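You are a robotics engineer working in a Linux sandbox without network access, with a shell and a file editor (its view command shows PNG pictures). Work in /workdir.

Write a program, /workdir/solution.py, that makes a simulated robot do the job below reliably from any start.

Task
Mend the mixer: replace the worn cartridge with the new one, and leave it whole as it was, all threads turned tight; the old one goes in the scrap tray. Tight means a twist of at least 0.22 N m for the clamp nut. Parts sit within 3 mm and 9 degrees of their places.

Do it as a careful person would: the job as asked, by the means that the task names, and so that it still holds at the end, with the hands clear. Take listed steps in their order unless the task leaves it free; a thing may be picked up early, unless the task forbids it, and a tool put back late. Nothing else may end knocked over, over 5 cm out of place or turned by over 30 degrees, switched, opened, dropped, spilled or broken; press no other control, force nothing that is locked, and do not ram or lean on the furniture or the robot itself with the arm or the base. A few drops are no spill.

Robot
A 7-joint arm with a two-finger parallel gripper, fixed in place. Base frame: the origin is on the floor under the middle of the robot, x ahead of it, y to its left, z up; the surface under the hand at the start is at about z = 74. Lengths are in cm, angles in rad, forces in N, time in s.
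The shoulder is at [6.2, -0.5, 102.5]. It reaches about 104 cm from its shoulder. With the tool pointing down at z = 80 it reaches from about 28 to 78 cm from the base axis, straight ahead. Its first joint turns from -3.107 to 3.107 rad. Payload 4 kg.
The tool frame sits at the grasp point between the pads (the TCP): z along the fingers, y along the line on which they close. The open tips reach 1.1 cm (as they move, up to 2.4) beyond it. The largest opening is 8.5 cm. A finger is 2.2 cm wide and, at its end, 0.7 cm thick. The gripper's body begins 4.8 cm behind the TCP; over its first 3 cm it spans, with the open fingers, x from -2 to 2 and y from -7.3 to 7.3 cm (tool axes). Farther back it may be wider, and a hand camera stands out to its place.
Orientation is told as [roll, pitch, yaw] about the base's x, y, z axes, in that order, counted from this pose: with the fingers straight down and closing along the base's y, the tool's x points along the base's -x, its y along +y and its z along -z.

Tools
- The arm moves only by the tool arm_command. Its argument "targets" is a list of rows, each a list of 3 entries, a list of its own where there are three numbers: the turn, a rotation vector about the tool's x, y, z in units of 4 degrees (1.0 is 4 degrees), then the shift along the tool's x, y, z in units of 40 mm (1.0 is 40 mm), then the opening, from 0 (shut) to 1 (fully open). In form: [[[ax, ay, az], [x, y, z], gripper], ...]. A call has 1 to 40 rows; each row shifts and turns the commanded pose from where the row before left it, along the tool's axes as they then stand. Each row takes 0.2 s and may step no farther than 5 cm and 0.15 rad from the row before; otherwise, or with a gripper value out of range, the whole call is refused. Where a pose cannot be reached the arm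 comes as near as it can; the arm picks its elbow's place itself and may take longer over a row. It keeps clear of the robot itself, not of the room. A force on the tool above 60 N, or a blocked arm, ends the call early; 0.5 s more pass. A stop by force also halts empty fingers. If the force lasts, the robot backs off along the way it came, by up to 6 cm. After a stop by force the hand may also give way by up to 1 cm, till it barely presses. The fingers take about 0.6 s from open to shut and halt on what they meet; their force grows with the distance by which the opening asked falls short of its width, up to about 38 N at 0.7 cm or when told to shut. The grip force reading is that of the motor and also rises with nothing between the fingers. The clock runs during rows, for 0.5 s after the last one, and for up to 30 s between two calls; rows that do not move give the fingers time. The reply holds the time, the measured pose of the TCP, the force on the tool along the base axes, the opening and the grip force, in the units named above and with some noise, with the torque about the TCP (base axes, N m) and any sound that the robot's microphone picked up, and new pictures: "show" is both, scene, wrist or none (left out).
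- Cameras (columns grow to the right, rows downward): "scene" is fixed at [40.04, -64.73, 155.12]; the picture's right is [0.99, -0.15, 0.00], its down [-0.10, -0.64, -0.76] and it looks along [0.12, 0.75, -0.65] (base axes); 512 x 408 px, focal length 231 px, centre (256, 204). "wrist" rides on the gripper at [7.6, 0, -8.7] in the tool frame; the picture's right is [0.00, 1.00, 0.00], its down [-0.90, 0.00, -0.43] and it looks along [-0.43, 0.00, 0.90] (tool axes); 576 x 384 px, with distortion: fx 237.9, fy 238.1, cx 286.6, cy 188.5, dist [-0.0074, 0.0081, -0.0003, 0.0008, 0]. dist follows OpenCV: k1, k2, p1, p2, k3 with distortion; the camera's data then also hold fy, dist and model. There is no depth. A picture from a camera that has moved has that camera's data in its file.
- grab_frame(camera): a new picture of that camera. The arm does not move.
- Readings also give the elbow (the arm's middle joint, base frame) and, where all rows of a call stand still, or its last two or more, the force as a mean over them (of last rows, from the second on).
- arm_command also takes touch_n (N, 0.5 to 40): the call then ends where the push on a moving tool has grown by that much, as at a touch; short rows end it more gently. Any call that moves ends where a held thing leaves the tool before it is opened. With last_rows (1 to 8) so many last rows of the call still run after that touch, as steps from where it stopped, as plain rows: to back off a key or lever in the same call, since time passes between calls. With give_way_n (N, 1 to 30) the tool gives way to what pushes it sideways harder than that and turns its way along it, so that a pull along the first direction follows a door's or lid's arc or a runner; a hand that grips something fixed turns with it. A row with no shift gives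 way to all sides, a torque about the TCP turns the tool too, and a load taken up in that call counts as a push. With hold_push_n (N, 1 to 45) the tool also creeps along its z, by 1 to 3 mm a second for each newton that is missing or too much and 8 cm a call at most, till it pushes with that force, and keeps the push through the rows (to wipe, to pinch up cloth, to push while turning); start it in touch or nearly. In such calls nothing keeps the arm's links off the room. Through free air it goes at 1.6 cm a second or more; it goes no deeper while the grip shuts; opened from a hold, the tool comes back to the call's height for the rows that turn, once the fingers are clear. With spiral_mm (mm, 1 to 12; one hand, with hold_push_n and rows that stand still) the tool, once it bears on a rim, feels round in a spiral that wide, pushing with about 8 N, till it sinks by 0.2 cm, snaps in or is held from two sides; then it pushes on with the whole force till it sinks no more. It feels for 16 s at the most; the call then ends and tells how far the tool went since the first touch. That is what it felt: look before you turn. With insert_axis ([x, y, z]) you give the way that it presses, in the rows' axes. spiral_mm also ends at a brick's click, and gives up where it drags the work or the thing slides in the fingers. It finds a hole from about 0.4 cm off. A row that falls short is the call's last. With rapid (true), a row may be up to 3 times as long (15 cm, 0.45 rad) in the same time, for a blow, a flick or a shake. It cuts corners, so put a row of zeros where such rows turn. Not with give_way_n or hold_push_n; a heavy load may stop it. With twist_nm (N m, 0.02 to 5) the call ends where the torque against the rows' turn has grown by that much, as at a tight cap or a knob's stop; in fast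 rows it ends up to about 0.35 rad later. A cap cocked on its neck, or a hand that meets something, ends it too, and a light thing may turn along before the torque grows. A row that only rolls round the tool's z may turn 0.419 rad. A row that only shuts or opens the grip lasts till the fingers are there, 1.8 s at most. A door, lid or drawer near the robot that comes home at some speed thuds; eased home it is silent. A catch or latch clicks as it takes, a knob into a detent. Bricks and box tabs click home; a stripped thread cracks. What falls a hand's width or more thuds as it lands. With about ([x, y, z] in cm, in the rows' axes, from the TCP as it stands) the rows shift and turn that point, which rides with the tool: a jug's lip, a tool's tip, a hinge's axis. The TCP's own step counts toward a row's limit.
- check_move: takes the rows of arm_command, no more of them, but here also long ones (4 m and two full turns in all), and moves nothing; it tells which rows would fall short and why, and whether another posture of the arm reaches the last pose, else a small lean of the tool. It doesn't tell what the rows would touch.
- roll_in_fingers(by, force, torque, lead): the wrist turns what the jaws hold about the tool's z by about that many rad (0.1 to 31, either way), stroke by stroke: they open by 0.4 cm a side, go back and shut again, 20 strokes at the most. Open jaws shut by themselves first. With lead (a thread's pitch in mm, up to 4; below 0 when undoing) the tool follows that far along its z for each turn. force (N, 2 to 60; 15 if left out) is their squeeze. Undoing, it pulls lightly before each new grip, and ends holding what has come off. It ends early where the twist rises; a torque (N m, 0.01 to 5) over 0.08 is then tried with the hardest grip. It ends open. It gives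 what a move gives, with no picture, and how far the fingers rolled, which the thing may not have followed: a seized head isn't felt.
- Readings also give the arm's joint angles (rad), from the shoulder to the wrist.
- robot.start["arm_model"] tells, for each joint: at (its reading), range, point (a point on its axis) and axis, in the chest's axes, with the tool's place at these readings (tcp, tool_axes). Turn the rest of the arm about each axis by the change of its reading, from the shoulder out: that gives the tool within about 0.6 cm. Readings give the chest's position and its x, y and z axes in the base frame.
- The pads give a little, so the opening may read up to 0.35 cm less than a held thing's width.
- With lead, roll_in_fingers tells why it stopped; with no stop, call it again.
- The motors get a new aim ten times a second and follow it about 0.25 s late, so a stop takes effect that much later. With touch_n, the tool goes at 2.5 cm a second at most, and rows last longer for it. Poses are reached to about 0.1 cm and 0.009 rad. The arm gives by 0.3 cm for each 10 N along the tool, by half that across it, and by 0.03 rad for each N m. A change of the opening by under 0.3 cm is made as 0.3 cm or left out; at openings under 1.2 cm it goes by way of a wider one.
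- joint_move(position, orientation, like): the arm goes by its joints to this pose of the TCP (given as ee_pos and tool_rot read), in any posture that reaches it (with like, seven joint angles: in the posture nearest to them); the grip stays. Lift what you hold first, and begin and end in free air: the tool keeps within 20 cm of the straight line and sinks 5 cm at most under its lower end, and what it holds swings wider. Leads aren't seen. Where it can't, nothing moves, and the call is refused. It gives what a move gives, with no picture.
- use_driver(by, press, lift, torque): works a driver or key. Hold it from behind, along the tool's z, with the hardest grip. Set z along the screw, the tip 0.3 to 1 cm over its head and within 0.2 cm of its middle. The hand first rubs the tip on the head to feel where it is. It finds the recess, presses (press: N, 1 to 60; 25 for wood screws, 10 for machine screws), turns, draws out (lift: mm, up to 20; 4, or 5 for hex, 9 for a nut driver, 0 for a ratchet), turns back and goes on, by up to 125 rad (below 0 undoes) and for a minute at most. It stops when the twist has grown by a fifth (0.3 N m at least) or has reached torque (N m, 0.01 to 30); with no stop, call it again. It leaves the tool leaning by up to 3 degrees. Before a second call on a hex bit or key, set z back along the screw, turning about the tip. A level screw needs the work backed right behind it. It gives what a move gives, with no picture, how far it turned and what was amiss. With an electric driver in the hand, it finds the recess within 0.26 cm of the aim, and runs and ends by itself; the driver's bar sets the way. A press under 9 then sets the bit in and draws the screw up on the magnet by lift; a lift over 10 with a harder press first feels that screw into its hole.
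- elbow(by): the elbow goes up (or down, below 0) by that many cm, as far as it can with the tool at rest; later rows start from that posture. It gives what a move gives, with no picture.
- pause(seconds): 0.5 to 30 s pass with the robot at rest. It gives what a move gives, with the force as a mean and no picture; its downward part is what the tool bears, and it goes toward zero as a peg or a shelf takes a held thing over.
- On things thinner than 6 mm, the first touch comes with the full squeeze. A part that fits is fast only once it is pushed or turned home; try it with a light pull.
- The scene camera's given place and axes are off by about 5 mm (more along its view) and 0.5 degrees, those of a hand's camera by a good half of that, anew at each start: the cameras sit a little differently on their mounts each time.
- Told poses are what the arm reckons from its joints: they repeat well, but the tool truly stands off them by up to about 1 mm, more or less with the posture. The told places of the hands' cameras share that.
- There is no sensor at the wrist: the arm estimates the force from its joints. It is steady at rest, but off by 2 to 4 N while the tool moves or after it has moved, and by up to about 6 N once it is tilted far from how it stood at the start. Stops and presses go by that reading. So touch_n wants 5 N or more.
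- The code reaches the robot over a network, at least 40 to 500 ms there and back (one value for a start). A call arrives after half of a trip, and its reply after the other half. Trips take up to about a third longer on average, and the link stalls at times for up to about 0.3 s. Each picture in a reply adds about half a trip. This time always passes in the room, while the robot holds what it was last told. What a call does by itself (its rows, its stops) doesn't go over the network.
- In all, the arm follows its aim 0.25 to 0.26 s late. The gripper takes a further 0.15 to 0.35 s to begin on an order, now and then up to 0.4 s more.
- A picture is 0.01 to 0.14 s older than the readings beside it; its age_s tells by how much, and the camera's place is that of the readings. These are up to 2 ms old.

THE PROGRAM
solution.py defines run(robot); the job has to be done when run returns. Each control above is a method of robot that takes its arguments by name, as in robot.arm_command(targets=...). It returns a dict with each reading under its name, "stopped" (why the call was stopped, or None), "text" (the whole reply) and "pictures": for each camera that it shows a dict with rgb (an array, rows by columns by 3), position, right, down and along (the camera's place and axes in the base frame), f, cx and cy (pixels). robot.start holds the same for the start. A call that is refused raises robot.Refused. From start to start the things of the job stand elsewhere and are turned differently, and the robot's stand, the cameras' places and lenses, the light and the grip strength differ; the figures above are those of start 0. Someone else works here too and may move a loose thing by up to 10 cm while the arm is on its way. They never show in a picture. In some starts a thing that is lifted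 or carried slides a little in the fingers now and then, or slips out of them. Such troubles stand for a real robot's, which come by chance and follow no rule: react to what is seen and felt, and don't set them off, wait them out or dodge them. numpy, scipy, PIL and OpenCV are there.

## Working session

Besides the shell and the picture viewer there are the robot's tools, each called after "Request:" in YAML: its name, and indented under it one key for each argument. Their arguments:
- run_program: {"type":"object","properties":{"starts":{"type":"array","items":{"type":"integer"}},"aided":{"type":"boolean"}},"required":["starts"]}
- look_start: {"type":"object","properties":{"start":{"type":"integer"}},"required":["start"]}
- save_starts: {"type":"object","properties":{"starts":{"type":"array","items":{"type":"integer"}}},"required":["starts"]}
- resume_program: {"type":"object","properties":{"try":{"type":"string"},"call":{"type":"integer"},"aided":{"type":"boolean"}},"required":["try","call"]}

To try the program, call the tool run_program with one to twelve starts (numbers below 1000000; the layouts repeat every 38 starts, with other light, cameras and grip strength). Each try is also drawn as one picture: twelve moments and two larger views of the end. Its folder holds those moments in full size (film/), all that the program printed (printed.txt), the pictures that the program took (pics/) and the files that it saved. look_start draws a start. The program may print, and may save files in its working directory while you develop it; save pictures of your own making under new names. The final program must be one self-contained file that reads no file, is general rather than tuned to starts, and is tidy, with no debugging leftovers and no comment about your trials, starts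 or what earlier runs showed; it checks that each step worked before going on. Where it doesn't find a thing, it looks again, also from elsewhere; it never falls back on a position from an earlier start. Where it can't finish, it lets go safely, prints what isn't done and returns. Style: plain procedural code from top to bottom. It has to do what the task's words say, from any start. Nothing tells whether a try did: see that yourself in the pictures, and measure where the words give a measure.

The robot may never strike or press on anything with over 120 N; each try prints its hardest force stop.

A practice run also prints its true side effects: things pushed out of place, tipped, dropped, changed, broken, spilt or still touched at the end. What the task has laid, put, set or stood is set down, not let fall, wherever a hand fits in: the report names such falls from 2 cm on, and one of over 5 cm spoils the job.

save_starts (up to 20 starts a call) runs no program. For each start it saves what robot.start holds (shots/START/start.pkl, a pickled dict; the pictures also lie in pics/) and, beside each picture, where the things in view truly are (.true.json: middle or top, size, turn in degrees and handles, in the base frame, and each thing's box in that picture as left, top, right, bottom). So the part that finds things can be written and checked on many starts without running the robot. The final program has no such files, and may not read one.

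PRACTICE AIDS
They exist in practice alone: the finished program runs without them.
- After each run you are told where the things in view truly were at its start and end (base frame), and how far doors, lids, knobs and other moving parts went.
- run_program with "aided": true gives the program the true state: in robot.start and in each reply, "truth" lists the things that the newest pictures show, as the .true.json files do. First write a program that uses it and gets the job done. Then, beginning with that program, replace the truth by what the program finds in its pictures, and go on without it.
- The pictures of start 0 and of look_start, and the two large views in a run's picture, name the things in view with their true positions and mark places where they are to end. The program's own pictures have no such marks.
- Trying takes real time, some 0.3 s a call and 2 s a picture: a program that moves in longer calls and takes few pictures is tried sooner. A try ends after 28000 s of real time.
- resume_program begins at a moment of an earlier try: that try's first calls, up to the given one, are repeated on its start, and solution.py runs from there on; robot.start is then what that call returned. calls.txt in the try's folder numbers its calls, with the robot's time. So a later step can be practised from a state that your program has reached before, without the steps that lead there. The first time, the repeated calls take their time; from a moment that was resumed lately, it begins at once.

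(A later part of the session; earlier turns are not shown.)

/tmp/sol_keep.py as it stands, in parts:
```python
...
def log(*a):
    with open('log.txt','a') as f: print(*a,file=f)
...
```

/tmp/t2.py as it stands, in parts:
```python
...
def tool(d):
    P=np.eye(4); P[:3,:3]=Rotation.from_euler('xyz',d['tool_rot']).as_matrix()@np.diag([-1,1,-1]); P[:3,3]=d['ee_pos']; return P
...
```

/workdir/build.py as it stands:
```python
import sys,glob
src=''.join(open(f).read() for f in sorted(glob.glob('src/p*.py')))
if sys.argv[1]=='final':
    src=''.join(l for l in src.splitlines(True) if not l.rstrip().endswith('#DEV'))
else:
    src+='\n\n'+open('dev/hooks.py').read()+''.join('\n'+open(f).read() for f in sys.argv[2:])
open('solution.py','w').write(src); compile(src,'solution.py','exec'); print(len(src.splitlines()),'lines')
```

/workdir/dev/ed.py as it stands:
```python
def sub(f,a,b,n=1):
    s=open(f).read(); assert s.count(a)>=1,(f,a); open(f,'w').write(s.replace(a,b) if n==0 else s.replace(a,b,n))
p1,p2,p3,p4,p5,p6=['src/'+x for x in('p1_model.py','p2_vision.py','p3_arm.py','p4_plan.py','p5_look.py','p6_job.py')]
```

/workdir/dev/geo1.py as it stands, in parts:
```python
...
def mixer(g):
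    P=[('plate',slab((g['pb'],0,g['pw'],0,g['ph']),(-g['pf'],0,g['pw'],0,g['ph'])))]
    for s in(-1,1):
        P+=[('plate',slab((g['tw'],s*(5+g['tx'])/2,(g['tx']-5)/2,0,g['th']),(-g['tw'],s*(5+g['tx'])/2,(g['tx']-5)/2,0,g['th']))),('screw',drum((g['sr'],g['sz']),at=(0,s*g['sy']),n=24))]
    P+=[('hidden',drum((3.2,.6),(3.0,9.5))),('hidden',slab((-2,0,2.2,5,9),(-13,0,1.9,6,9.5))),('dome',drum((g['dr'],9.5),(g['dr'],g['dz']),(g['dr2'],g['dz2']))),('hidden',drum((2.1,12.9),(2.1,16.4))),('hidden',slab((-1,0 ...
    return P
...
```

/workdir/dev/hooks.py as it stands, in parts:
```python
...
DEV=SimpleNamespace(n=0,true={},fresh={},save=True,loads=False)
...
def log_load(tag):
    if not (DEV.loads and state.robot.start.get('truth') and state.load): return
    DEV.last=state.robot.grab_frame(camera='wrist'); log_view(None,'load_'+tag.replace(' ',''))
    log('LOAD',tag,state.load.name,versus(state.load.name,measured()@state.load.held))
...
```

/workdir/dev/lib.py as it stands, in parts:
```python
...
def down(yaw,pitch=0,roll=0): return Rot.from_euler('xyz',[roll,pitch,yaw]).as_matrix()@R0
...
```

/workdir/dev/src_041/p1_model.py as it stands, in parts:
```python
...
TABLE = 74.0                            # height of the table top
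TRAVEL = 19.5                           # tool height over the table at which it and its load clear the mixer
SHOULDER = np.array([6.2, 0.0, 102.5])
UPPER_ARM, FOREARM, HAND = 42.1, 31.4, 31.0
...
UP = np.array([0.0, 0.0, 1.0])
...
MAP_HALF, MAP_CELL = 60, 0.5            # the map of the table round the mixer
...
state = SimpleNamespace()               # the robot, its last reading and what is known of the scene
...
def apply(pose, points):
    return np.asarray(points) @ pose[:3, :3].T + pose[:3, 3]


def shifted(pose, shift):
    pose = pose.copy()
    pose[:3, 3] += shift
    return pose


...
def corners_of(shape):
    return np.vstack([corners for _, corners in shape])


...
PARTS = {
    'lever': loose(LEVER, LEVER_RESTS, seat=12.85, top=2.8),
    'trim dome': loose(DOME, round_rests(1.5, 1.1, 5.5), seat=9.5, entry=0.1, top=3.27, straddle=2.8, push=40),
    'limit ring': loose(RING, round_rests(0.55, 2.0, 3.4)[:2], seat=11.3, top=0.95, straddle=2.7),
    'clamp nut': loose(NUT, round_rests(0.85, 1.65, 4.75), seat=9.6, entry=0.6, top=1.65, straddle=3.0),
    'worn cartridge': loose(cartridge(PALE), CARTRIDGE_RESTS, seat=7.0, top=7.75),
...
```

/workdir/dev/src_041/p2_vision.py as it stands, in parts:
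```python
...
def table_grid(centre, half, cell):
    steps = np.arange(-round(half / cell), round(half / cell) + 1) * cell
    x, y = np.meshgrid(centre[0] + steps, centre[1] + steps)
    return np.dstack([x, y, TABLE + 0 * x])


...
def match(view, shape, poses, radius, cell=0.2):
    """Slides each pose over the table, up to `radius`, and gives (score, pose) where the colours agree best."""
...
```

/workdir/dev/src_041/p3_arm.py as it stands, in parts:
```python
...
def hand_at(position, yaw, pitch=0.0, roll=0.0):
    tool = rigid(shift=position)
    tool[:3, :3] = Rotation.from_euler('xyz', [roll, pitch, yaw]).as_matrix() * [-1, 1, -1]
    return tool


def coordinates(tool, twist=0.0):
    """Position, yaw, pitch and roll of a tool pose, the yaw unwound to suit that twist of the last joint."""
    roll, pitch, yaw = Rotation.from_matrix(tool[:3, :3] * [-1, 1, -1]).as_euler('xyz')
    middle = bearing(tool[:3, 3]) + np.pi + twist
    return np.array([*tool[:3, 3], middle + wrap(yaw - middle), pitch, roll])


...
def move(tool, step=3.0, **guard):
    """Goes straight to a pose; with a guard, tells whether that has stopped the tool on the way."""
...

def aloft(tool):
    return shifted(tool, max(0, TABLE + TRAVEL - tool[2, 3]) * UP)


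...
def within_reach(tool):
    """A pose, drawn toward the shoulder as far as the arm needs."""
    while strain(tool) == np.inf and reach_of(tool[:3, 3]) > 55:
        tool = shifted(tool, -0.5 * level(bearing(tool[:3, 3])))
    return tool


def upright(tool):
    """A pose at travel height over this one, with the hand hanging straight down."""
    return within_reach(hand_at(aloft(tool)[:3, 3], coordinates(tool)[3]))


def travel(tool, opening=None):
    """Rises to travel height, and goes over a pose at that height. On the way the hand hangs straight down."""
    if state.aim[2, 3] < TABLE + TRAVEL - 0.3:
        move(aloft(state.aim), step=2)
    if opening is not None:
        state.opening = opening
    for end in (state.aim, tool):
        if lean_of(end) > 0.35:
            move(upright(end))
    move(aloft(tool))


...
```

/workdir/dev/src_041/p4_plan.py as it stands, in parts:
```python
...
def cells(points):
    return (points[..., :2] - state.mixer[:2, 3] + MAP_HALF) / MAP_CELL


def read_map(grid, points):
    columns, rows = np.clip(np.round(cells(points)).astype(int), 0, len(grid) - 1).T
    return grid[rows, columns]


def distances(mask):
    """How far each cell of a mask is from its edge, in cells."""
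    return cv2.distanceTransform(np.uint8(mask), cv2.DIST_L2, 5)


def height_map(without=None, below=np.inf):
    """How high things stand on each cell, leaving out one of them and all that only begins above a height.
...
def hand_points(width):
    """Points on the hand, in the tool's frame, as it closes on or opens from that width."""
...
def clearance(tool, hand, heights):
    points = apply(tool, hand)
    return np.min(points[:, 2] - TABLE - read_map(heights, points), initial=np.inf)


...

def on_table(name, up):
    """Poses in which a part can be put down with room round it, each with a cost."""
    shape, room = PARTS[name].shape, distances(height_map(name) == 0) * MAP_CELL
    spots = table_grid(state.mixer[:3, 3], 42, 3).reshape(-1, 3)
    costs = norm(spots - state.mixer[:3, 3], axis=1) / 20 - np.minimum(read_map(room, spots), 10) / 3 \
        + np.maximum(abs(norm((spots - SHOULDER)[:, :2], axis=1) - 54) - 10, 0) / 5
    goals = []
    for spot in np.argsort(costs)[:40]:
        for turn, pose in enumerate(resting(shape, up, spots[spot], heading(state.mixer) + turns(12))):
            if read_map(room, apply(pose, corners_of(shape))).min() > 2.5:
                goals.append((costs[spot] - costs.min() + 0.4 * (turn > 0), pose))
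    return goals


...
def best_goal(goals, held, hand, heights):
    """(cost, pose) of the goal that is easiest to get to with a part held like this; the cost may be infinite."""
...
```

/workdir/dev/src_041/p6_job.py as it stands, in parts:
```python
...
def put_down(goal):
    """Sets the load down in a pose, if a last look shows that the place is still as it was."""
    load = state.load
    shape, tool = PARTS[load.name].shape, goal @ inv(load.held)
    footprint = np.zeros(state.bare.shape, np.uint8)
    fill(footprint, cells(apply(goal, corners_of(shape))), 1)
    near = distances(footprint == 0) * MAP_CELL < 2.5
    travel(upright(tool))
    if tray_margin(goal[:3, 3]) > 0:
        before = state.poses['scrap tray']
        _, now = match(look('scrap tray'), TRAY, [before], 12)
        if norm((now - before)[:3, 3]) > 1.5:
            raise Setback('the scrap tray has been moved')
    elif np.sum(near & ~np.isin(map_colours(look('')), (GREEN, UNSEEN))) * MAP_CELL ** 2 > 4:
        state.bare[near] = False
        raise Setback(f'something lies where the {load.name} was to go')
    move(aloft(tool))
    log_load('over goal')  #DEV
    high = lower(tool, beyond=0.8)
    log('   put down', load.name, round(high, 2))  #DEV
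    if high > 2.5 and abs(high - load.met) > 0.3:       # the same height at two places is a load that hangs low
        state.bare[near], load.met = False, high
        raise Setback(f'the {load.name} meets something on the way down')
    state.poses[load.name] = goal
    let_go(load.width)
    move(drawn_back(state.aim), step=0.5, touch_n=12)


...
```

View /workdir/runs/041_start7003/film.png

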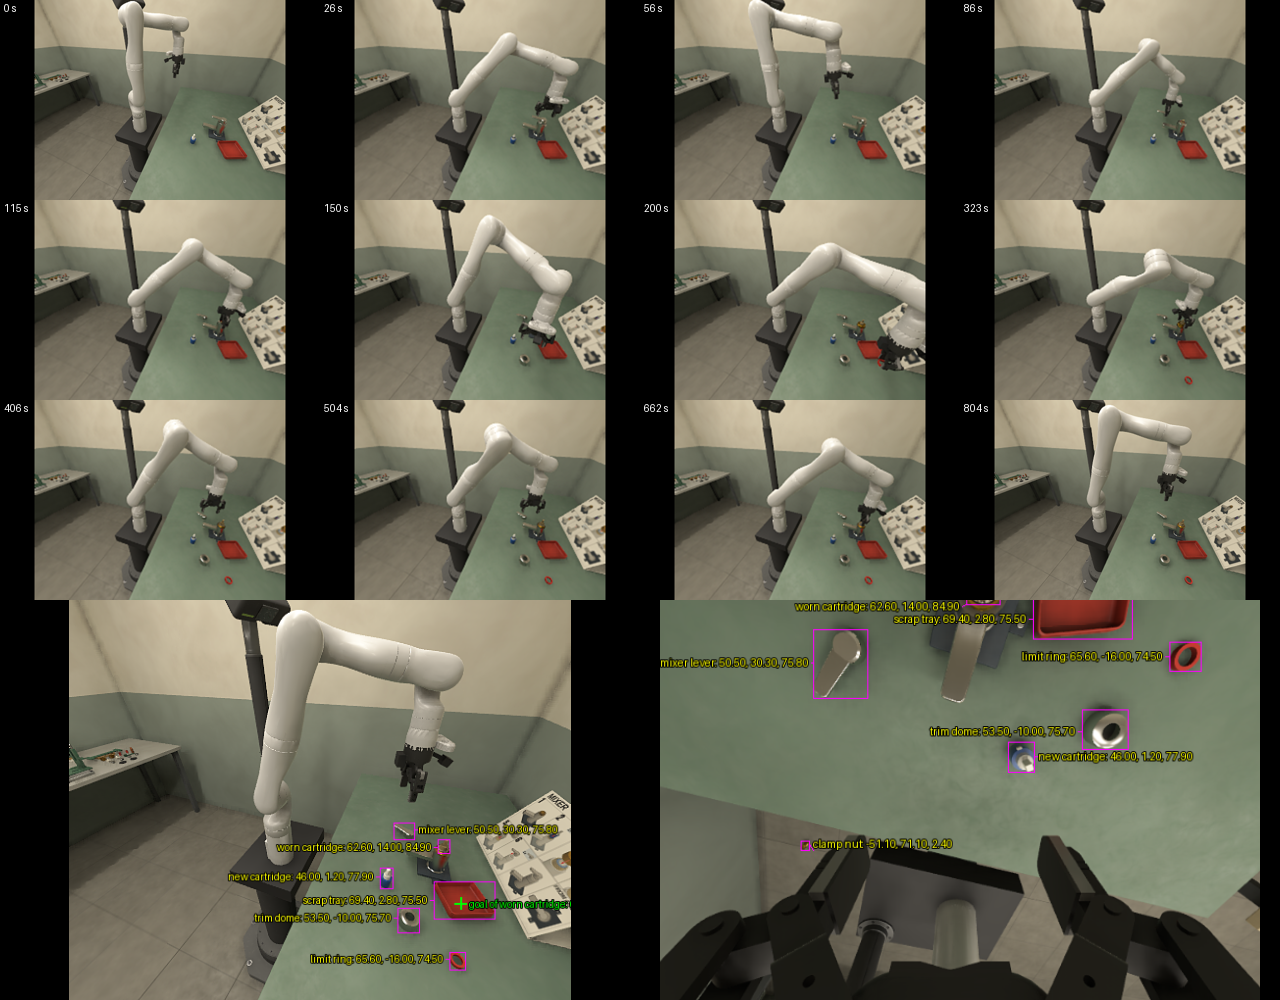

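View /workdir/runs/041_start7004/film.png

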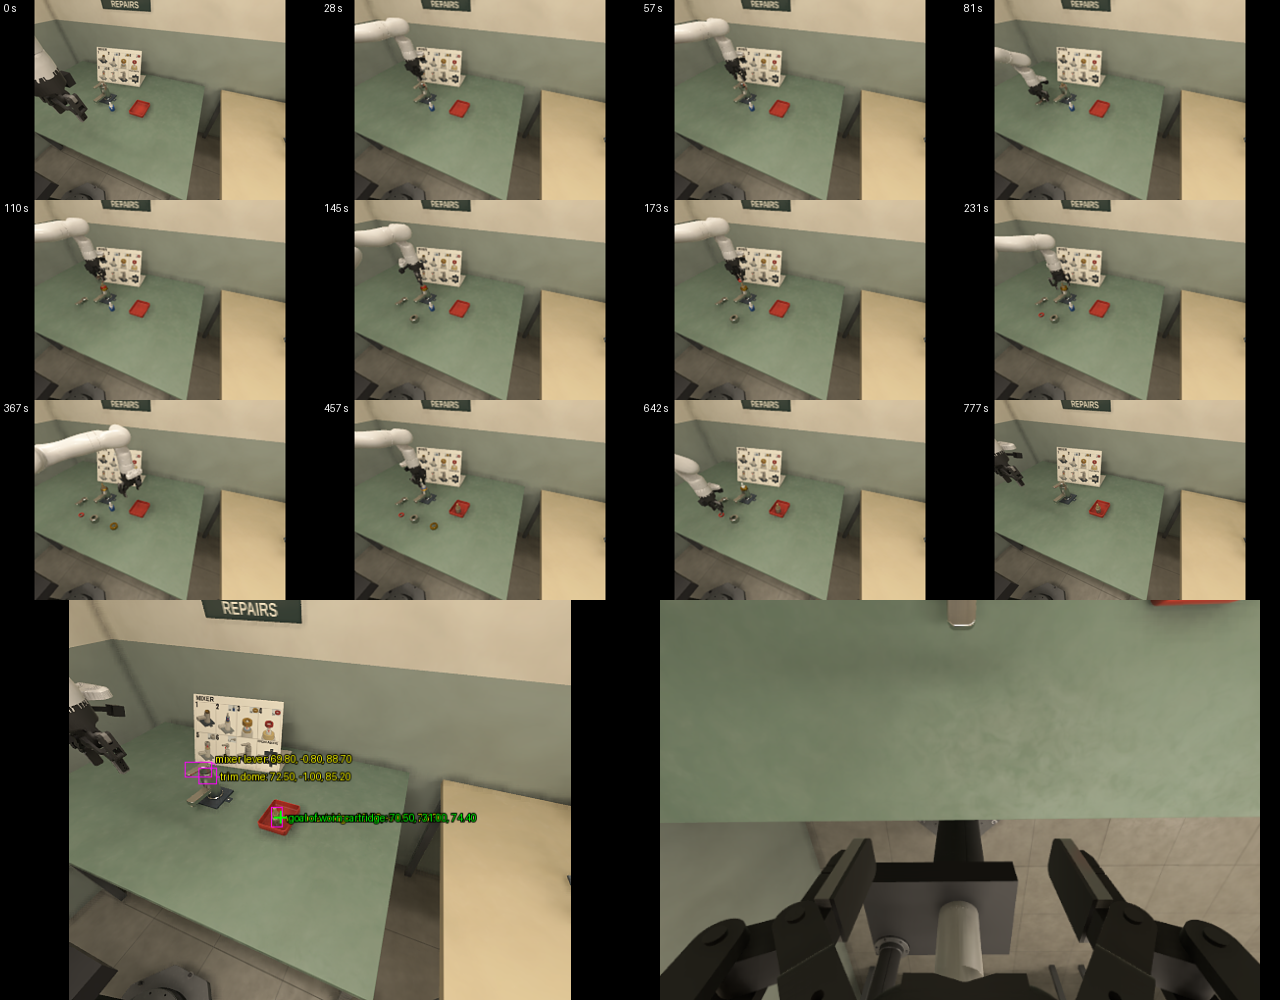

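```bash
cd /workdir && grep -n -B8 -A3 pause runs/041_start7003/calls.txt | tail -14; tail -22 runs/041_start7004/calls.txt
```

```text
27-27 43.3 s grab_frame
--
112-112 234.1 s arm_command
113-113 236.3 s arm_command
114-114 248.4 s roll_in_fingers
115-115 323.0 s roll_in_fingers
116-116 343.1 s roll_in_fingers
117-117 344.3 s arm_command
118-118 350.3 s arm_command
119-119 352.1 s arm_command
120:120 355.9 s pause
121-121 360.9 s arm_command
122-122 362.5 s arm_command
123-123 364.1 s arm_command
258 726.4 s arm_command
259 726.4 s grab_frame
260 732.0 s arm_command
261 736.5 s arm_command
262 736.6 s grab_frame
263 738.7 s arm_command
264 742.6 s arm_command
265 744.5 s arm_command
266 746.9 s arm_command
267 748.7 s arm_command
268 752.1 s arm_command
269 753.3 s arm_command
270 762.5 s arm_command
271 763.9 s arm_command
272 765.2 s arm_command
273 766.5 s arm_command
274 767.9 s arm_command
275 770.4 s arm_command
276 772.6 s arm_command
277 773.5 s arm_command
278 774.3 s arm_command
279 776.9 s arm_command
```

```bash
cd /workdir && cat > dev/falls.py <<'EOF'
import glob,re,numpy as np
out=[]
P=lambda l:np.array(eval(re.search(r' p (\[[^\]]*\])',l).group(1)))
for f in sorted(glob.glob('runs/*/log.txt')):
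    L=open(f).read().split('\n'); mixer=None
    for i,l in enumerate(L):
        if l.startswith('MIXER'): mixer=np.array(re.search(r'\[([^\]]*)\]',l).group(1).split(),float)
        m=re.match(r'SETBACK the (.*) (has slipped|was let go)',l)
        if m:
            ps=[x for x in L[max(0,i-12):i] if ' p [' in x]
            k=[j for j,x in enumerate(ps) if 'left the tool' in x]; k=k[-1] if k else len(ps)-2
            p,q=P(ps[k]),P(ps[k-1]); s=None
            for x in L[i:]:
                if x.startswith('SIGHT '+m.group(1)) and float(x.split('merit')[1].split()[0])>.4: s=x; break
                if 'grasp<take_off' in x: break
            if s:
                a=re.findall(r'\[([^\]]*)\]',s); up=np.array(a[0].split(),float); at=np.array(a[1].split(),float); d=np.linalg.norm(at-p[:2])
            else: up,d=np.zeros(3),-1
            out.append((m.group(2)[4:],m.group(1),p[2]-76.5,np.linalg.norm((p-q)[:2])>1,(p[:2]-mixer).round(0),d,up[2],f[5:-8]))
for o in sorted(out,key=lambda o:(o[0],o[3],o[1],o[2])): print('%-8s %-15s h %4.1f moving %d rel %-12s went %5.1f up %5.2f %s'%o)
EOF
python dev/falls.py
```

```text
let go   clamp nut       h  7.5 moving 0 rel [-18.  14.]  went   1.0 up  1.00 021_start9
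let go   clamp nut       h  9.3 moving 0 rel [-18.  24.]  went   0.4 up  1.00 020_start15
let go   clamp nut       h 10.0 moving 0 rel [-11. -12.]  went   3.9 up  1.00 020_start11
let go   clamp nut       h 12.7 moving 0 rel [-0.  0.]    went  -1.0 up  0.00 021_start28
let go   clamp nut       h 13.2 moving 0 rel [ -3. -27.]  went   0.2 up  1.00 020_start8
let go   clamp nut       h 14.0 moving 0 rel [-0. -0.]    went  -1.0 up  0.00 020_start16
let go   clamp nut       h 17.2 moving 0 rel [-0.  0.]    went  -1.0 up  0.00 020_start8
let go   lever           h  0.2 moving 0 rel [-12.  12.]  went   0.1 up  1.00 021_start26
let go   lever           h  7.7 moving 0 rel [-6. 15.]    went   0.4 up  1.00 021_start29
let go   lever           h  9.7 moving 0 rel [-6. 15.]    went   0.4 up  1.00 021_start17
let go   lever           h 11.7 moving 0 rel [-6. 15.]    went   7.9 up -1.00 021_start28
let go   lever           h 13.1 moving 0 rel [-6. 15.]    went   0.9 up  1.00 021_start19
let go   lever           h 14.1 moving 0 rel [-12.  12.]  went   8.0 up -1.00 020_start8
let go   lever           h 15.5 moving 0 rel [-0.  0.]    went  -1.0 up  0.00 020_start13
let go   lever           h 16.0 moving 0 rel [ 0. -0.]    went  -1.0 up  0.00 021_start29
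let go   limit ring      h  7.5 moving 0 rel [-25.   9.]  went   0.6 up  1.00 020_start8
let go   limit ring      h 11.0 moving 0 rel [-21.  12.]  went   2.0 up  1.00 020_start17
let go   limit ring      h 15.0 moving 0 rel [-24.   3.]  went   5.7 up  1.00 020_start8
let go   new cartridge   h 13.2 moving 0 rel [ -2. -13.]  went   1.7 up  0.00 021_start27
let go   new cartridge   h 15.0 moving 0 rel [ 0. -0.]    went  -1.0 up  0.00 020_start17
let go   new cartridge   h 15.1 moving 0 rel [-10.  -7.]  went   0.3 up  1.00 020_start13
let go   new cartridge   h 17.0 moving 0 rel [  3. -12.]  went   2.1 up  0.00 020_start14
let go   trim dome       h  1.6 moving 0 rel [-12. -12.]  went   0.4 up  1.00 020_start17
let go   trim dome       h  5.0 moving 0 rel [ -6. -21.]  went   2.1 up  1.00 020_start11
let go   trim dome       h  9.1 moving 0 rel [-6. 15.]    went   2.4 up  1.00 021_start27
let go   trim dome       h  9.9 moving 0 rel [-12. -15.]  went   6.4 up  1.00 021_start26
let go   trim dome       h 12.1 moving 0 rel [0. 0.]      went  -1.0 up  0.00 021_start24
let go   trim dome       h 15.1 moving 0 rel [-0.  0.]    went  -1.0 up  0.00 020_start10
let go   trim dome       h 16.5 moving 0 rel [-6. 15.]    went  19.8 up  1.00 021_start23
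let go   trim dome       h 17.0 moving 0 rel [ -8. -18.]  went   1.3 up  1.00 020_start14
let go   trim dome       h 17.1 moving 0 rel [  3. -15.]  went   2.6 up  1.00 021_start29
let go   trim dome       h 17.1 moving 0 rel [-0. -0.]    went  -1.0 up  0.00 021_start30
let go   worn cartridge  h 12.9 moving 0 rel [-11. -22.]  went   0.1 up  1.00 021_start23
let go   clamp nut       h 16.9 moving 1 rel [-5. 22.]    went   7.6 up  1.00 020_start17
let go   clamp nut       h 16.9 moving 1 rel [-12.  12.]  went   6.1 up  1.00 021_start9
let go   clamp nut       h 17.0 moving 1 rel [-11. -19.]  went   2.2 up  0.00 021_start17
let go   clamp nut       h 17.0 moving 1 rel [-3.  8.]    went  25.4 up -1.00 020_start11
let go   clamp nut       h 17.1 moving 1 rel [-3. 15.]    went   8.7 up -1.00 021_start17
let go   lever           h 16.9 moving 1 rel [ -2. -10.]  went  -1.0 up  0.00 020_start22
let go   lever           h 17.0 moving 1 rel [-6.  6.]    went  15.5 up  1.00 021_start23
let go   limit ring      h 16.9 moving 1 rel [-3.  8.]    went   7.0 up  1.00 020_start10
let go   limit ring      h 17.0 moving 1 rel [ 0. -0.]    went  -1.0 up  0.00 021_start19
let go   limit ring      h 17.0 moving 1 rel [3. 7.]      went  12.1 up  1.00 021_start9
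let go   limit ring      h 17.0 moving 1 rel [0. 0.]      went  15.9 up  1.00 020_start13
let go   limit ring      h 17.1 moving 1 rel [2. 5.]      went   5.8 up  1.00 020_start14
let go   new cartridge   h 17.0 moving 1 rel [-0.  0.]    went  10.5 up  0.00 020_start13
let go   new cartridge   h 17.0 moving 1 rel [1. 3.]      went   8.7 up  0.00 021_start27
let go   new cartridge   h 17.0 moving 1 rel [ 0. -2.]    went   5.7 up  0.00 021_start18
let go   trim dome       h 17.0 moving 1 rel [-5. 12.]    went   4.6 up  1.00 021_start31
let go   trim dome       h 17.0 moving 1 rel [-12. -12.]  went   8.7 up -1.00 020_start18
let go   trim dome       h 17.0 moving 1 rel [-5. 13.]    went  10.8 up  1.00 021_start23
let go   trim dome       h 17.1 moving 1 rel [ -3. -13.]  went  16.5 up -1.00 020_start22
let go   worn cartridge  h 16.8 moving 1 rel [ -2. -25.]  went   6.8 up  0.00 020_start9
let go   worn cartridge  h 16.9 moving 1 rel [-9. 19.]    went  11.6 up  0.00 020_start18
let go   worn cartridge  h 16.9 moving 1 rel [ -2. -30.]  went   2.4 up  0.00 021_start27
let go   worn cartridge  h 16.9 moving 1 rel [ -2. -25.]  went   2.2 up  0.00 020_start14
let go   worn cartridge  h 17.0 moving 1 rel [-11. -19.]  went   3.6 up  0.00 021_start29
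let go   worn cartridge  h 17.0 moving 1 rel [ -7. -12.]  went   4.1 up  0.00 020_start10
let go   worn cartridge  h 17.0 moving 1 rel [  2. -19.]  went   5.2 up  0.00 020_start13
let go   worn cartridge  h 17.0 moving 1 rel [ -1. -19.]  went   1.7 up  0.00 020_start18
slipped  clamp nut       h  7.2 moving 0 rel [ -3. -27.]  went   0.0 up  1.00 020_start8
slipped  clamp nut       h  8.0 moving 0 rel [-23.  33.]  went   0.1 up  1.00 033_start5007
slipped  clamp nut       h 12.0 moving 0 rel [ 0. -0.]    went  -1.0 up  0.00 029_start18
slipped  clamp nut       h 12.0 moving 0 rel [ 0. -0.]    went  -1.0 up  0.00 029_start18
slipped  clamp nut       h 12.0 moving 0 rel [ 0. -0.]    went  -1.0 up  0.00 029_start18
slipped  clamp nut       h 12.0 moving 0 rel [ 0. -0.]    went  -1.0 up  0.00 029_start18
slipped  clamp nut       h 12.9 moving 0 rel [ 0. -0.]    went  -1.0 up  0.00 031_start18
slipped  clamp nut       h 13.0 moving 0 rel [0. 0.]      went  -1.0 up  0.00 031_start16
slipped  clamp nut       h 13.3 moving 0 rel [0. 0.]      went  -1.0 up  0.00 031_start2
slipped  clamp nut       h 13.7 moving 0 rel [-0.  0.]    went  -1.0 up  0.00 031_start2
slipped  clamp nut       h 17.0 moving 0 rel [-12.  27.]  went  -1.0 up  0.00 029_start18
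slipped  clamp nut       h 17.0 moving 0 rel [-12.  27.]  went  -1.0 up  0.00 029_start18
slipped  clamp nut       h 17.0 moving 0 rel [-12.  27.]  went  -1.0 up  0.00 029_start18
slipped  clamp nut       h 17.0 moving 0 rel [-12.  27.]  went  -1.0 up  0.00 029_start18
slipped  clamp nut       h 17.0 moving 0 rel [-12.  27.]  went  -1.0 up  0.00 029_start18
slipped  clamp nut       h 17.1 moving 0 rel [-12.  27.]  went  -1.0 up  0.00 029_start18
slipped  lever           h  4.6 moving 0 rel [-9. 15.]    went   0.9 up  1.00 028_start26
slipped  lever           h  7.8 moving 0 rel [-9. 15.]    went   0.9 up  1.00 039_start5022
slipped  lever           h  8.0 moving 0 rel [  5. -10.]  went   1.2 up -1.00 018_start3
slipped  lever           h  9.1 moving 0 rel [-9. 15.]    went   4.2 up  1.00 033_start5008
slipped  lever           h  9.1 moving 0 rel [18. 18.]    went   3.2 up  0.00 027_start25
slipped  lever           h  9.2 moving 0 rel [-14.  10.]  went   3.1 up  1.00 031_start33
slipped  lever           h  9.5 moving 0 rel [-9. 15.]    went   1.2 up  1.00 040_start5042
slipped  lever           h 10.6 moving 0 rel [-6. 15.]    went   3.2 up  1.00 019_start1
slipped  lever           h 10.7 moving 0 rel [-9. 15.]    went   2.7 up  0.00 033_start26
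slipped  lever           h 11.1 moving 0 rel [-20.   9.]  went   7.0 up  0.00 033_start26
slipped  lever           h 11.7 moving 0 rel [-9. 15.]    went   4.5 up  1.00 033_start5007
slipped  lever           h 13.5 moving 0 rel [-9. 15.]    went   7.1 up  1.00 039_start37
slipped  lever           h 16.1 moving 0 rel [-0. -0.]    went  -1.0 up  0.00 031_start33
slipped  lever           h 16.1 moving 0 rel [-0.  0.]    went  28.3 up -1.00 031_start16
slipped  lever           h 16.6 moving 0 rel [-0. -0.]    went  -1.0 up  0.00 031_start2
slipped  lever           h 16.9 moving 0 rel [0. 0.]      went  25.9 up  1.00 029_start26
slipped  lever           h 17.5 moving 0 rel [-0. -0.]    went  24.0 up  0.89 031_start12
slipped  limit ring      h  4.4 moving 0 rel [-3. 27.]    went   0.1 up  1.00 019_start21
slipped  limit ring      h  6.8 moving 0 rel [-15. -12.]  went   3.1 up  1.00 027_start34
slipped  limit ring      h  7.3 moving 0 rel [-6. 27.]    went   0.3 up  1.00 031_start33
slipped  limit ring      h 13.5 moving 0 rel [-0.  0.]    went  -1.0 up  0.00 031_start12
slipped  limit ring      h 14.0 moving 0 rel [0. 0.]      went  -1.0 up  0.00 031_start5
slipped  limit ring      h 14.3 moving 0 rel [-0. -0.]    went  -1.0 up  0.00 031_start33
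slipped  limit ring      h 14.3 moving 0 rel [0. 0.]      went  -1.0 up  0.00 031_start12
slipped  limit ring      h 14.7 moving 0 rel [-0.  0.]    went  -1.0 up  0.00 031_start16
slipped  limit ring      h 14.7 moving 0 rel [ 0. -0.]    went  -1.0 up  0.00 031_start2
slipped  limit ring      h 14.8 moving 0 rel [ 0. -0.]    went  -1.0 up  0.00 031_start18
slipped  new cartridge   h  9.7 moving 0 rel [-20.  24.]  went   4.7 up  1.00 020_start13
slipped  new cartridge   h 12.3 moving 0 rel [  3. -16.]  went   0.2 up  1.00 029_start8
slipped  new cartridge   h 12.6 moving 0 rel [-18.  24.]  went   0.4 up  1.00 031_start12
slipped  new cartridge   h 14.1 moving 0 rel [8. 4.]      went   0.8 up  1.00 031_start33
slipped  new cartridge   h 15.1 moving 0 rel [-14.  -8.]  went   1.0 up  0.00 028_start7
slipped  new cartridge   h 15.5 moving 0 rel [-27. -24.]  went   0.4 up  1.00 028_start10
slipped  new cartridge   h 15.8 moving 0 rel [ 0. -0.]    went  -1.0 up  0.00 031_start18
slipped  new cartridge   h 15.8 moving 0 rel [ 0. -0.]    went  -1.0 up  0.00 031_start12
slipped  new cartridge   h 16.0 moving 0 rel [ 0. -0.]    went  -1.0 up  0.00 031_start2
slipped  new cartridge   h 16.0 moving 0 rel [-10.  -4.]  went   1.9 up  0.00 033_start5004
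slipped  new cartridge   h 16.4 moving 0 rel [ 0. -0.]    went  -1.0 up  0.00 031_start33
slipped  new cartridge   h 17.1 moving 0 rel [-3. 15.]    went   0.1 up  1.00 020_start10
slipped  trim dome       h  3.3 moving 0 rel [ -6. -27.]  went   1.8 up  1.00 029_start8
slipped  trim dome       h  7.2 moving 0 rel [-18.  -9.]  went   0.0 up  1.00 029_start1
slipped  trim dome       h  9.8 moving 0 rel [-15. -12.]  went   1.6 up  1.00 039_start37
slipped  trim dome       h 11.4 moving 0 rel [0. 0.]      went  -1.0 up  0.00 031_start5
slipped  trim dome       h 11.5 moving 0 rel [0. 0.]      went  -1.0 up  0.00 031_start18
slipped  trim dome       h 12.8 moving 0 rel [0. 0.]      went  -1.0 up  0.00 031_start12
slipped  trim dome       h 12.8 moving 0 rel [ 0. -0.]    went  -1.0 up  0.00 031_start33
slipped  trim dome       h 12.9 moving 0 rel [ 0. -0.]    went  -1.0 up  0.00 031_start18
slipped  trim dome       h 12.9 moving 0 rel [-0.  0.]    went  -1.0 up  0.00 031_start16
slipped  trim dome       h 13.0 moving 0 rel [0. 0.]      went  -1.0 up  0.00 031_start16
slipped  trim dome       h 13.0 moving 0 rel [0. 0.]      went  -1.0 up  0.00 031_start33
slipped  trim dome       h 13.7 moving 0 rel [-0.  0.]    went  -1.0 up  0.00 031_start2
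slipped  trim dome       h 14.9 moving 0 rel [-24.  -3.]  went   8.2 up -1.00 039_start5038
slipped  worn cartridge  h 14.7 moving 0 rel [0. 0.]      went  -1.0 up  0.00 031_start16
slipped  worn cartridge  h 14.9 moving 0 rel [0. 0.]      went  -1.0 up  0.00 031_start2
slipped  worn cartridge  h 15.4 moving 0 rel [-0. -0.]    went  -1.0 up  0.00 031_start33
slipped  worn cartridge  h 16.1 moving 0 rel [-0.  0.]    went  -1.0 up  0.00 031_start18
slipped  lever           h 17.0 moving 1 rel [-5. 13.]    went  -1.0 up  0.00 021_start24
slipped  lever           h 17.0 moving 1 rel [-10.   7.]  went   6.4 up -1.00 033_start26
slipped  lever           h 17.1 moving 1 rel [-10.  15.]  went   4.7 up  0.00 018_start3
slipped  limit ring      h 17.0 moving 1 rel [-11.  -3.]  went   3.7 up  1.00 031_start12
slipped  limit ring      h 17.0 moving 1 rel [-20. -20.]  went   3.7 up  1.00 039_start5028
slipped  limit ring      h 17.0 moving 1 rel [-14.   3.]  went   4.3 up  1.00 033_start64
slipped  limit ring      h 17.0 moving 1 rel [ 0. 20.]    went   5.2 up  1.00 021_start18
slipped  limit ring      h 17.0 moving 1 rel [-15. -12.]  went   2.6 up  1.00 027_start32
slipped  limit ring      h 17.0 moving 1 rel [-4. 20.]    went   4.6 up  1.00 040_start6003
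slipped  limit ring      h 17.1 moving 1 rel [-1.  5.]    went   3.6 up  1.00 040_start37
slipped  new cartridge   h 17.3 moving 1 rel [ -4. -13.]  went   5.8 up  1.00 039_start5042
slipped  trim dome       h 17.0 moving 1 rel [-7. -5.]    went  -1.0 up  0.00 018_start1
slipped  trim dome       h 17.1 moving 1 rel [-22.  -9.]  went  -1.0 up  0.00 039_start5038
slipped  worn cartridge  h 17.0 moving 1 rel [ -0. -13.]  went   1.4 up  0.00 038_start5042
slipped  worn cartridge  h 17.0 moving 1 rel [ -3. -19.]  went   5.2 up  1.00 031_start12
```

```bash
cd /workdir && cat dev/x_slip.py && python - <<'EOF'
exec(open('dev/ed.py').read())
sub(p1,"SHOULDER = np","LOW = 7.0                               # tool height for carrying a part across bare table\nSHOULDER = np")
sub(p3,"""def aloft(tool):
    return shifted(tool, max(0, TABLE + TRAVEL - tool[2, 3]) * UP)""","""def aloft(tool, height=TRAVEL):
    return shifted(tool, max(0, TABLE + height - tool[2, 3]) * UP)""")
sub(p3,'''def upright(tool):
    """A pose at travel height over this one, with the hand hanging straight down."""
    return within_reach(hand_at(aloft(tool)[:3, 3], coordinates(tool)[3]))


def travel(tool, opening=None):
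    """Rises to travel height, and goes over a pose at that height. On the way the hand hangs straight down."""
    if state.aim[2, 3] < TABLE + TRAVEL - 0.3:
        move(aloft(state.aim), step=2)
''','''def upright(tool, height):
    """A pose at a height over this one, with the hand hanging straight down."""
    return within_reach(hand_at(aloft(tool, height)[:3, 3], coordinates(tool)[3]))


def travel(tool, opening=None, height=TRAVEL):
    """Rises to a height, and goes over a pose at that height. On the way the hand hangs straight down."""
    if state.aim[2, 3] < TABLE + height - 0.3:
        move(aloft(state.aim, height), step=2)
''')
sub(p3,"""            move(upright(end))
    move(aloft(tool))""","""            move(upright(end, height))
    move(aloft(tool, height))""")
sub(p4,'''def on_table(name, up):
    """Poses in which a part can be put down with room round it, each with a cost."""
    shape, room = PARTS[name].shape, distances(height_map(name) == 0) * MAP_CELL
    spots = table_grid(state.mixer[:3, 3], 42, 3).reshape(-1, 3)
    costs = norm(spots - state.mixer[:3, 3], axis=1) / 20 - np.minimum(read_map(room, spots), 10) / 3 \\
        + np.maximum(abs(norm((spots - SHOULDER)[:, :2], axis=1) - 54) - 10, 0) / 5
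''','''def carrying_height(tool):
    """How high the load is carried to a pose: low, if that leaves it and the hand clear all the way."""
    load, heights = state.load, cv2.dilate(height_map(), np.ones((7, 7)))
    points = np.vstack([hand_points(load.width), apply(load.held, corners_of(PARTS[load.name].shape))])
    stations = [aloft(state.aim, LOW), upright(state.aim, LOW), upright(tool, LOW), aloft(tool, LOW)]
    path = np.vstack([np.linspace(coordinates(a), coordinates(b), 30) for a, b in zip(stations, stations[1:])])
    clear = all(clearance(hand_at(point[:3], *point[3:]), points, heights) > 1.5 for point in path)
    return LOW if clear and state.aim[2, 3] < TABLE + LOW else TRAVEL


def on_table(name, up):
    """Poses in which a part can be put down, each with a cost.

    A good spot is in easy reach, has room round it, and a short way to it that leads over no other thing.
    """
    shape, room = PARTS[name].shape, distances(height_map(name) == 0) * MAP_CELL
    start, spots = state.poses.get(name, state.aim)[:3, 3], table_grid(state.mixer[:3, 3], 42, 3).reshape(-1, 3)
    crossing = np.mean([read_map(room, places) < 2.5 for places in np.linspace(start, spots, 30)], axis=0)
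    costs = (np.maximum(abs(norm((spots - SHOULDER)[:, :2], axis=1) - 54) - 10, 0) / 5
             - np.minimum(read_map(room, spots), 10) / 3
             + norm((spots - start)[:, :2], axis=1) * (1 + 3 * crossing) / 20)
''')
sub(p6,"""    travel(upright(tool))
""","""    height = carrying_height(tool)
    log('   carrying height', load.name, height)  #DEV
    travel(upright(tool, height), height=height)
""")
sub(p6,"""    move(aloft(tool))
    log_load('over goal')""","""    move(aloft(tool, height))
    log_load('over goal')""")
EOF
grep -n "upright(" src/*.py; python build.py dev; sed -n 1,60p dev/mc.py; cat dev/off.py
```

```text
# experiment: the hand lets go at random points of its carries
_command=command
def command(steps, aim, **options):
    if not hasattr(DEV,'rng'):
        DEV.rng=np.random.default_rng(int(abs(state.robot.start['ee_pos'][1])*100)+SEED); DEV.drops={}; DEV.loads=False
    load=state.load
    length=sum(norm(s[:3,3]) for s in steps)
    if load and DEV.drops.get(load.name,0)<2 and len(steps)>1 and DEV.rng.random()<length/170:
        DEV.drops[load.name]=DEV.drops.get(load.name,0)+1
        k=DEV.rng.integers(1,len(steps))
        rows=[[list(np.degrees(turn_of(s))/4),list(s[:3,3]/4),(0 if i<k else min(load.width+1.2,8.5))/8.5] for i,s in enumerate(steps[:k+2] if aim[2,3]>state.aim[2,3]-1 else steps[:k]+[np.eye(4)]*2)]
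        note(state.robot.arm_command(targets=rows,**options))
        note(state.robot.pause(seconds=3))
        state.opening=min(load.width+1.2,8.5)
        log('DROP',load.name,np.round(np.array(state.reading['ee_pos'])-state.mixer[:3,3],1),'w',state.reading['width'])
        state.load=None
        raise Setback(f'the {load.name} was let go (test)')
    return _command(steps, aim, **options)
SEED=1
src/p3_arm.py:105:def upright(tool, height):
src/p3_arm.py:118:            move(upright(end, height))
src/p4_plan.py:102:    stations = [aloft(state.aim, LOW), upright(state.aim, LOW), upright(tool, LOW), aloft(tool, LOW)]
src/p6_job.py:28:    travel(upright(tool, height), height=height)
1295 lines
# offline: park the parts as the program would, move one at random, and see whether the planner gets at it
exec(open('dev/off.py').read())
import collections,time
rng=np.random.default_rng(1); N=int(sys.argv[1]); res=collections.Counter()
if len(sys.argv)>3: exec(sys.argv[3])
def solve(name,w,pose):
    tag=''
    for n in range(7):
        state.poses[name]=pose
        c=plan_onward(name,w,pose)
        if c and w.then is None: return tag or 'ok'
        if not c:
            c=plan_shift(name,w,pose); tag+='s' if c else ''
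        if not c:
            if under_spout(name,pose) and (p:=plan_draw(name,w,pose)): pose=shifted(pose,(p[-1]-p[0])[:3,3]); tag+='d'; continue
            if p:=plan_push(name,pose): pose=shifted(pose,4*unit((p[-1]-p[0])[:3,3])); tag+='p'; continue
            for o,q in list(state.poses.items()):
                if o!=name and tray_margin(q[:3,3])<0 and norm((q-pose)[:3,3])<10 and (c:=plan_shift(o,PARTS[o].rests[0],q)): state.poses[o]=c.goal; tag+='n'; break
            else: return 'X'
            continue
        goal=c.goal; w=max(PARTS[name].rests,key=lambda x:x.up@goal[2,:3])
        if name=='lever' and goal[2,2]>0.8: w=PARTS[name].rests[0]
        fix=Rotation.align_vectors([UP],[goal[:3,:3]@w.up])[0].as_rotvec()
        pose=rigid(fix,goal[:3,3])@shifted(goal,-goal[:3,3]); pose[2,3]+=74-apply(pose,corners_of(PARTS[name].shape))[:,2].min()
    return 'L'
def free(name,pose):
    img=np.zeros((241,241),np.uint8); top=apply(pose,corners_of(PARTS[name].shape))[:,2].max()
    for o,shape,q in things():
        for _,c in shape:
            if o!=name and apply(q,c)[:,2].min()<top: fill(img,cells(apply(q,c)),1)
    me=np.zeros_like(img); fill(me,cells(apply(pose,corners_of(PARTS[name].shape))),1)
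    return not (img&me).any()
for run in sys.argv[2].split(','):
    fs=sorted(glob.glob(f'runs/{run}/*.pkl')); ds=[dload(f) for f in fs]
    k=next(i for i,d in enumerate(ds) if 'new cartridge' in d['poses'] and 'scrap tray' in d['poses'])
    restore(ds[k]); state.mounted=dict.fromkeys(['lever','trim dome'],0); state.load=None; state.bare[:]=False
    for d in ds[:k]: note_bare(prepared(d))
    bare0=state.bare.copy()
    for name in ('lever','trim dome','limit ring','clamp nut'):
        way=PARTS[name].rests[0]; pose=seat_of(name); tool=hand_at(apply(pose,way.centre)+way.depth*UP,heading(state.mixer)+np.pi)
        state.poses[name]=best_goal(on_table(name,UP),inv(tool)@pose,hand_points(way.width),height_map())[1]
    for d in ds[k:]: note_bare(prepared(d))
    base=dict(state.poses); print(run,{n[:8]:np.round(apply(inv(state.mixer),p[:3,3])[:2]).astype(int).tolist() for n,p in base.items()})
    order=['new cartridge','clamp nut','limit ring','trim dome','lever']
    for i,name in enumerate(order):
        for _ in range(N):
            state.poses={n:p for n,p in base.items() if n not in order[:i]}
            state.mounted=dict.fromkeys(order[:i],0)
            while 1:
                pose=shifted(base[name],rng.uniform(4,10)*level(rng.uniform(0,6.28)))
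                if free(name,pose): break
            r=solve(name,PARTS[name].rests[0],pose); res[r]+=1
            if r in 'XL': print('   ',r,name,np.round(apply(inv(state.mixer),pose[:3,3])[:2],1),round(reach_of(pose[:3,3])),under_spout(name,pose))
print(res)
import glob,sys,numpy as np,cv2
sys.path.insert(0,'dev')
from data import load as dload, sheet
exec(''.join(l for f in sorted(glob.glob('src/p*.py')) for l in open(f) if '#DEV' not in l))
np.set_printoptions(precision=2,suppress=True,linewidth=200)
PAL=np.uint8([(60,140,60),(70,70,110),(230,230,230),(220,40,40),(220,170,30),(40,80,230),(0,0,0),(255,0,255),(0,0,0)])
def pic(run,n): return dload(glob.glob(f'runs/{run}/{n:03d}_*.pkl')[0])
def restore(d):
    state.camera=d['mount']; state.mixer=d['mixer']; state.poses=dict(d['poses']); state.failed=[]; state.mounted=d.get('mounted',{})
    state.load=d['load'] and SimpleNamespace(**d['load']); state.reading=d
    state.bare=np.ones((241,241),bool)
def relook(d,name):
    global snap
    restore(d); snap=lambda: prepared(d)
    return look(name)
def draw(view,shape,pose,im=None,col=(255,255,0)):
    im=view['rgb'].copy() if im is None else im
    pts,_=outline(view,shape,pose)
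    if len(pts):
        for x,y in np.round(project(view,apply(pose,pts))).astype(int):
            if 0<=x<im.shape[1] and 0<=y<im.shape[0]: im[y,x]=col
    return im
```

```bash
cd /workdir && python - <<'EOF'
exec(open('dev/ed.py').read())
sub(p4,'''"""How high the load is carried to a pose: low, if that leaves it and the hand clear all the way."""
''','''"""How high the load is carried to a pose: low, if it comes from the table and the way is clear."""
    if state.aim[2, 3] > TABLE + LOW - 1:
        return TRAVEL
''')
sub(p4,"return LOW if clear and state.aim[2, 3] < TABLE + LOW else TRAVEL","return LOW if clear else TRAVEL")
sub('dev/mc.py',"        state.poses[name]=best_goal(","        state.aim=tool; state.poses[name]=best_goal(")
s=open('dev/mc.py').read()
i=s.index("for run in sys.argv[2]"); j=s.index("    order=[")
open('dev/lay.py','w').write("exec(open('dev/off.py').read())\nims=[]\n"+s[i:j]+'''    h=height_map(); im=cv2.cvtColor(np.uint8(np.where(h>0,120,255)),cv2.COLOR_GRAY2BGR); im=cv2.resize(im,None,fx=2,fy=2,interpolation=0)
    for n,c in (('lever',(0,0,0)),('trim dome',(0,160,0)),('limit ring',(0,0,255)),('clamp nut',(0,180,220)),('new cartridge',(255,0,0))):
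        cv2.line(im,tuple(int(x) for x in 2*cells(state.mixer[:3,3])),tuple(int(x) for x in 2*cells(state.poses[n][:3,3])),c,1)
    ims.append(im[60:420,60:320])
cv2.imwrite('dev/lay.png',np.vstack([np.hstack(ims[i:i+6]) for i in range(0,len(ims),6)]))
''')
EOF
python dev/lay.py 1 $(ls -d runs/040_* runs/039_start50{22,24,25,28,31,38} | sed 's/runs.//' | paste -sd,) | cut -c1-200
```

```text
039_start5022 {'scrap tr': [-2, -30], 'new cart': [-1, -17], 'lever': [-9, 15], 'trim dom': [3, 18], 'limit ri': [-12, -15], 'clamp nu': [-6, 30]}
039_start5024 {'scrap tr': [-11, -11], 'new cart': [3, -16], 'lever': [-12, 15], 'trim dom': [-24, 3], 'limit ri': [-3, -30], 'clamp nu': [-30, 15]}
039_start5025 {'scrap tr': [-2, -30], 'new cart': [6, -14], 'lever': [-9, 15], 'trim dom': [3, 18], 'limit ri': [-9, -15], 'clamp nu': [-6, 30]}
039_start5028 {'scrap tr': [-2, -30], 'new cart': [-9, -11], 'lever': [-9, 15], 'trim dom': [-21, -9], 'limit ri': [-6, 27], 'clamp nu': [-21, 6]}
039_start5031 {'scrap tr': [-12, -15], 'new cart': [3, -23], 'lever': [-9, 15], 'trim dom': [-6, 27], 'limit ri': [0, 15], 'clamp nu': [-18, 6]}
039_start5038 {'scrap tr': [-2, -30], 'new cart': [-11, -7], 'lever': [-12, 15], 'trim dom': [-3, -15], 'limit ri': [-30, 15], 'clamp nu': [-24, 0]}
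040_start37 {'scrap tr': [-2, -30], 'new cart': [5, -14], 'lever': [-9, 15], 'trim dom': [-9, -15], 'limit ri': [-6, 27], 'clamp nu': [3, 18]}
040_start5042 {'scrap tr': [1, -25], 'new cart': [-9, -4], 'lever': [-9, 15], 'trim dom': [-15, -18], 'limit ri': [-27, 12], 'clamp nu': [-21, -6]}
040_start6000 {'scrap tr': [-2, -30], 'new cart': [-1, -18], 'lever': [-9, 15], 'trim dom': [-15, -12], 'limit ri': [-24, 3], 'clamp nu': [-21, -33]}
040_start6001 {'scrap tr': [-8, -23], 'new cart': [6, -9], 'lever': [-9, 15], 'trim dom': [-21, -9], 'limit ri': [-6, 27], 'clamp nu': [-21, 6]}
040_start6002 {'scrap tr': [-9, -24], 'new cart': [-13, -11], 'lever': [-9, 15], 'trim dom': [6, -15], 'limit ri': [3, 18], 'clamp nu': [-6, 27]}
040_start6003 {'scrap tr': [-2, -30], 'new cart': [5, -14], 'lever': [-9, 15], 'trim dom': [-9, -15], 'limit ri': [-6, 27], 'clamp nu': [3, 18]}
040_start6004 {'scrap tr': [-9, -22], 'new cart': [3, -18], 'lever': [-9, 15], 'trim dom': [-18, -9], 'limit ri': [-21, 3], 'clamp nu': [-24, 12]}
040_start6005 {'scrap tr': [-2, -30], 'new cart': [-7, -13], 'lever': [-9, 15], 'trim dom': [-18, -9], 'limit ri': [3, -15], 'clamp nu': [-6, 27]}
040_start6006 {'scrap tr': [-2, -30], 'new cart': [-5, -20], 'lever': [-9, 15], 'trim dom': [-15, -12], 'limit ri': [3, -15], 'clamp nu': [-6, 27]}
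040_start6007 {'scrap tr': [-2, -30], 'new cart': [-11, -7], 'lever': [-9, 15], 'trim dom': [9, -15], 'limit ri': [-3, -15], 'clamp nu': [-3, 27]}
040_start6008 {'scrap tr': [7, -16], 'new cart': [-8, -25], 'lever': [-9, 15], 'trim dom': [3, 18], 'limit ri': [-12, -12], 'clamp nu': [-6, 30]}
040_start6009 {'scrap tr': [-10, -19], 'new cart': [2, -16], 'lever': [-9, 15], 'trim dom': [0, 15], 'limit ri': [-24, 12], 'clamp nu': [12, -24]}
```

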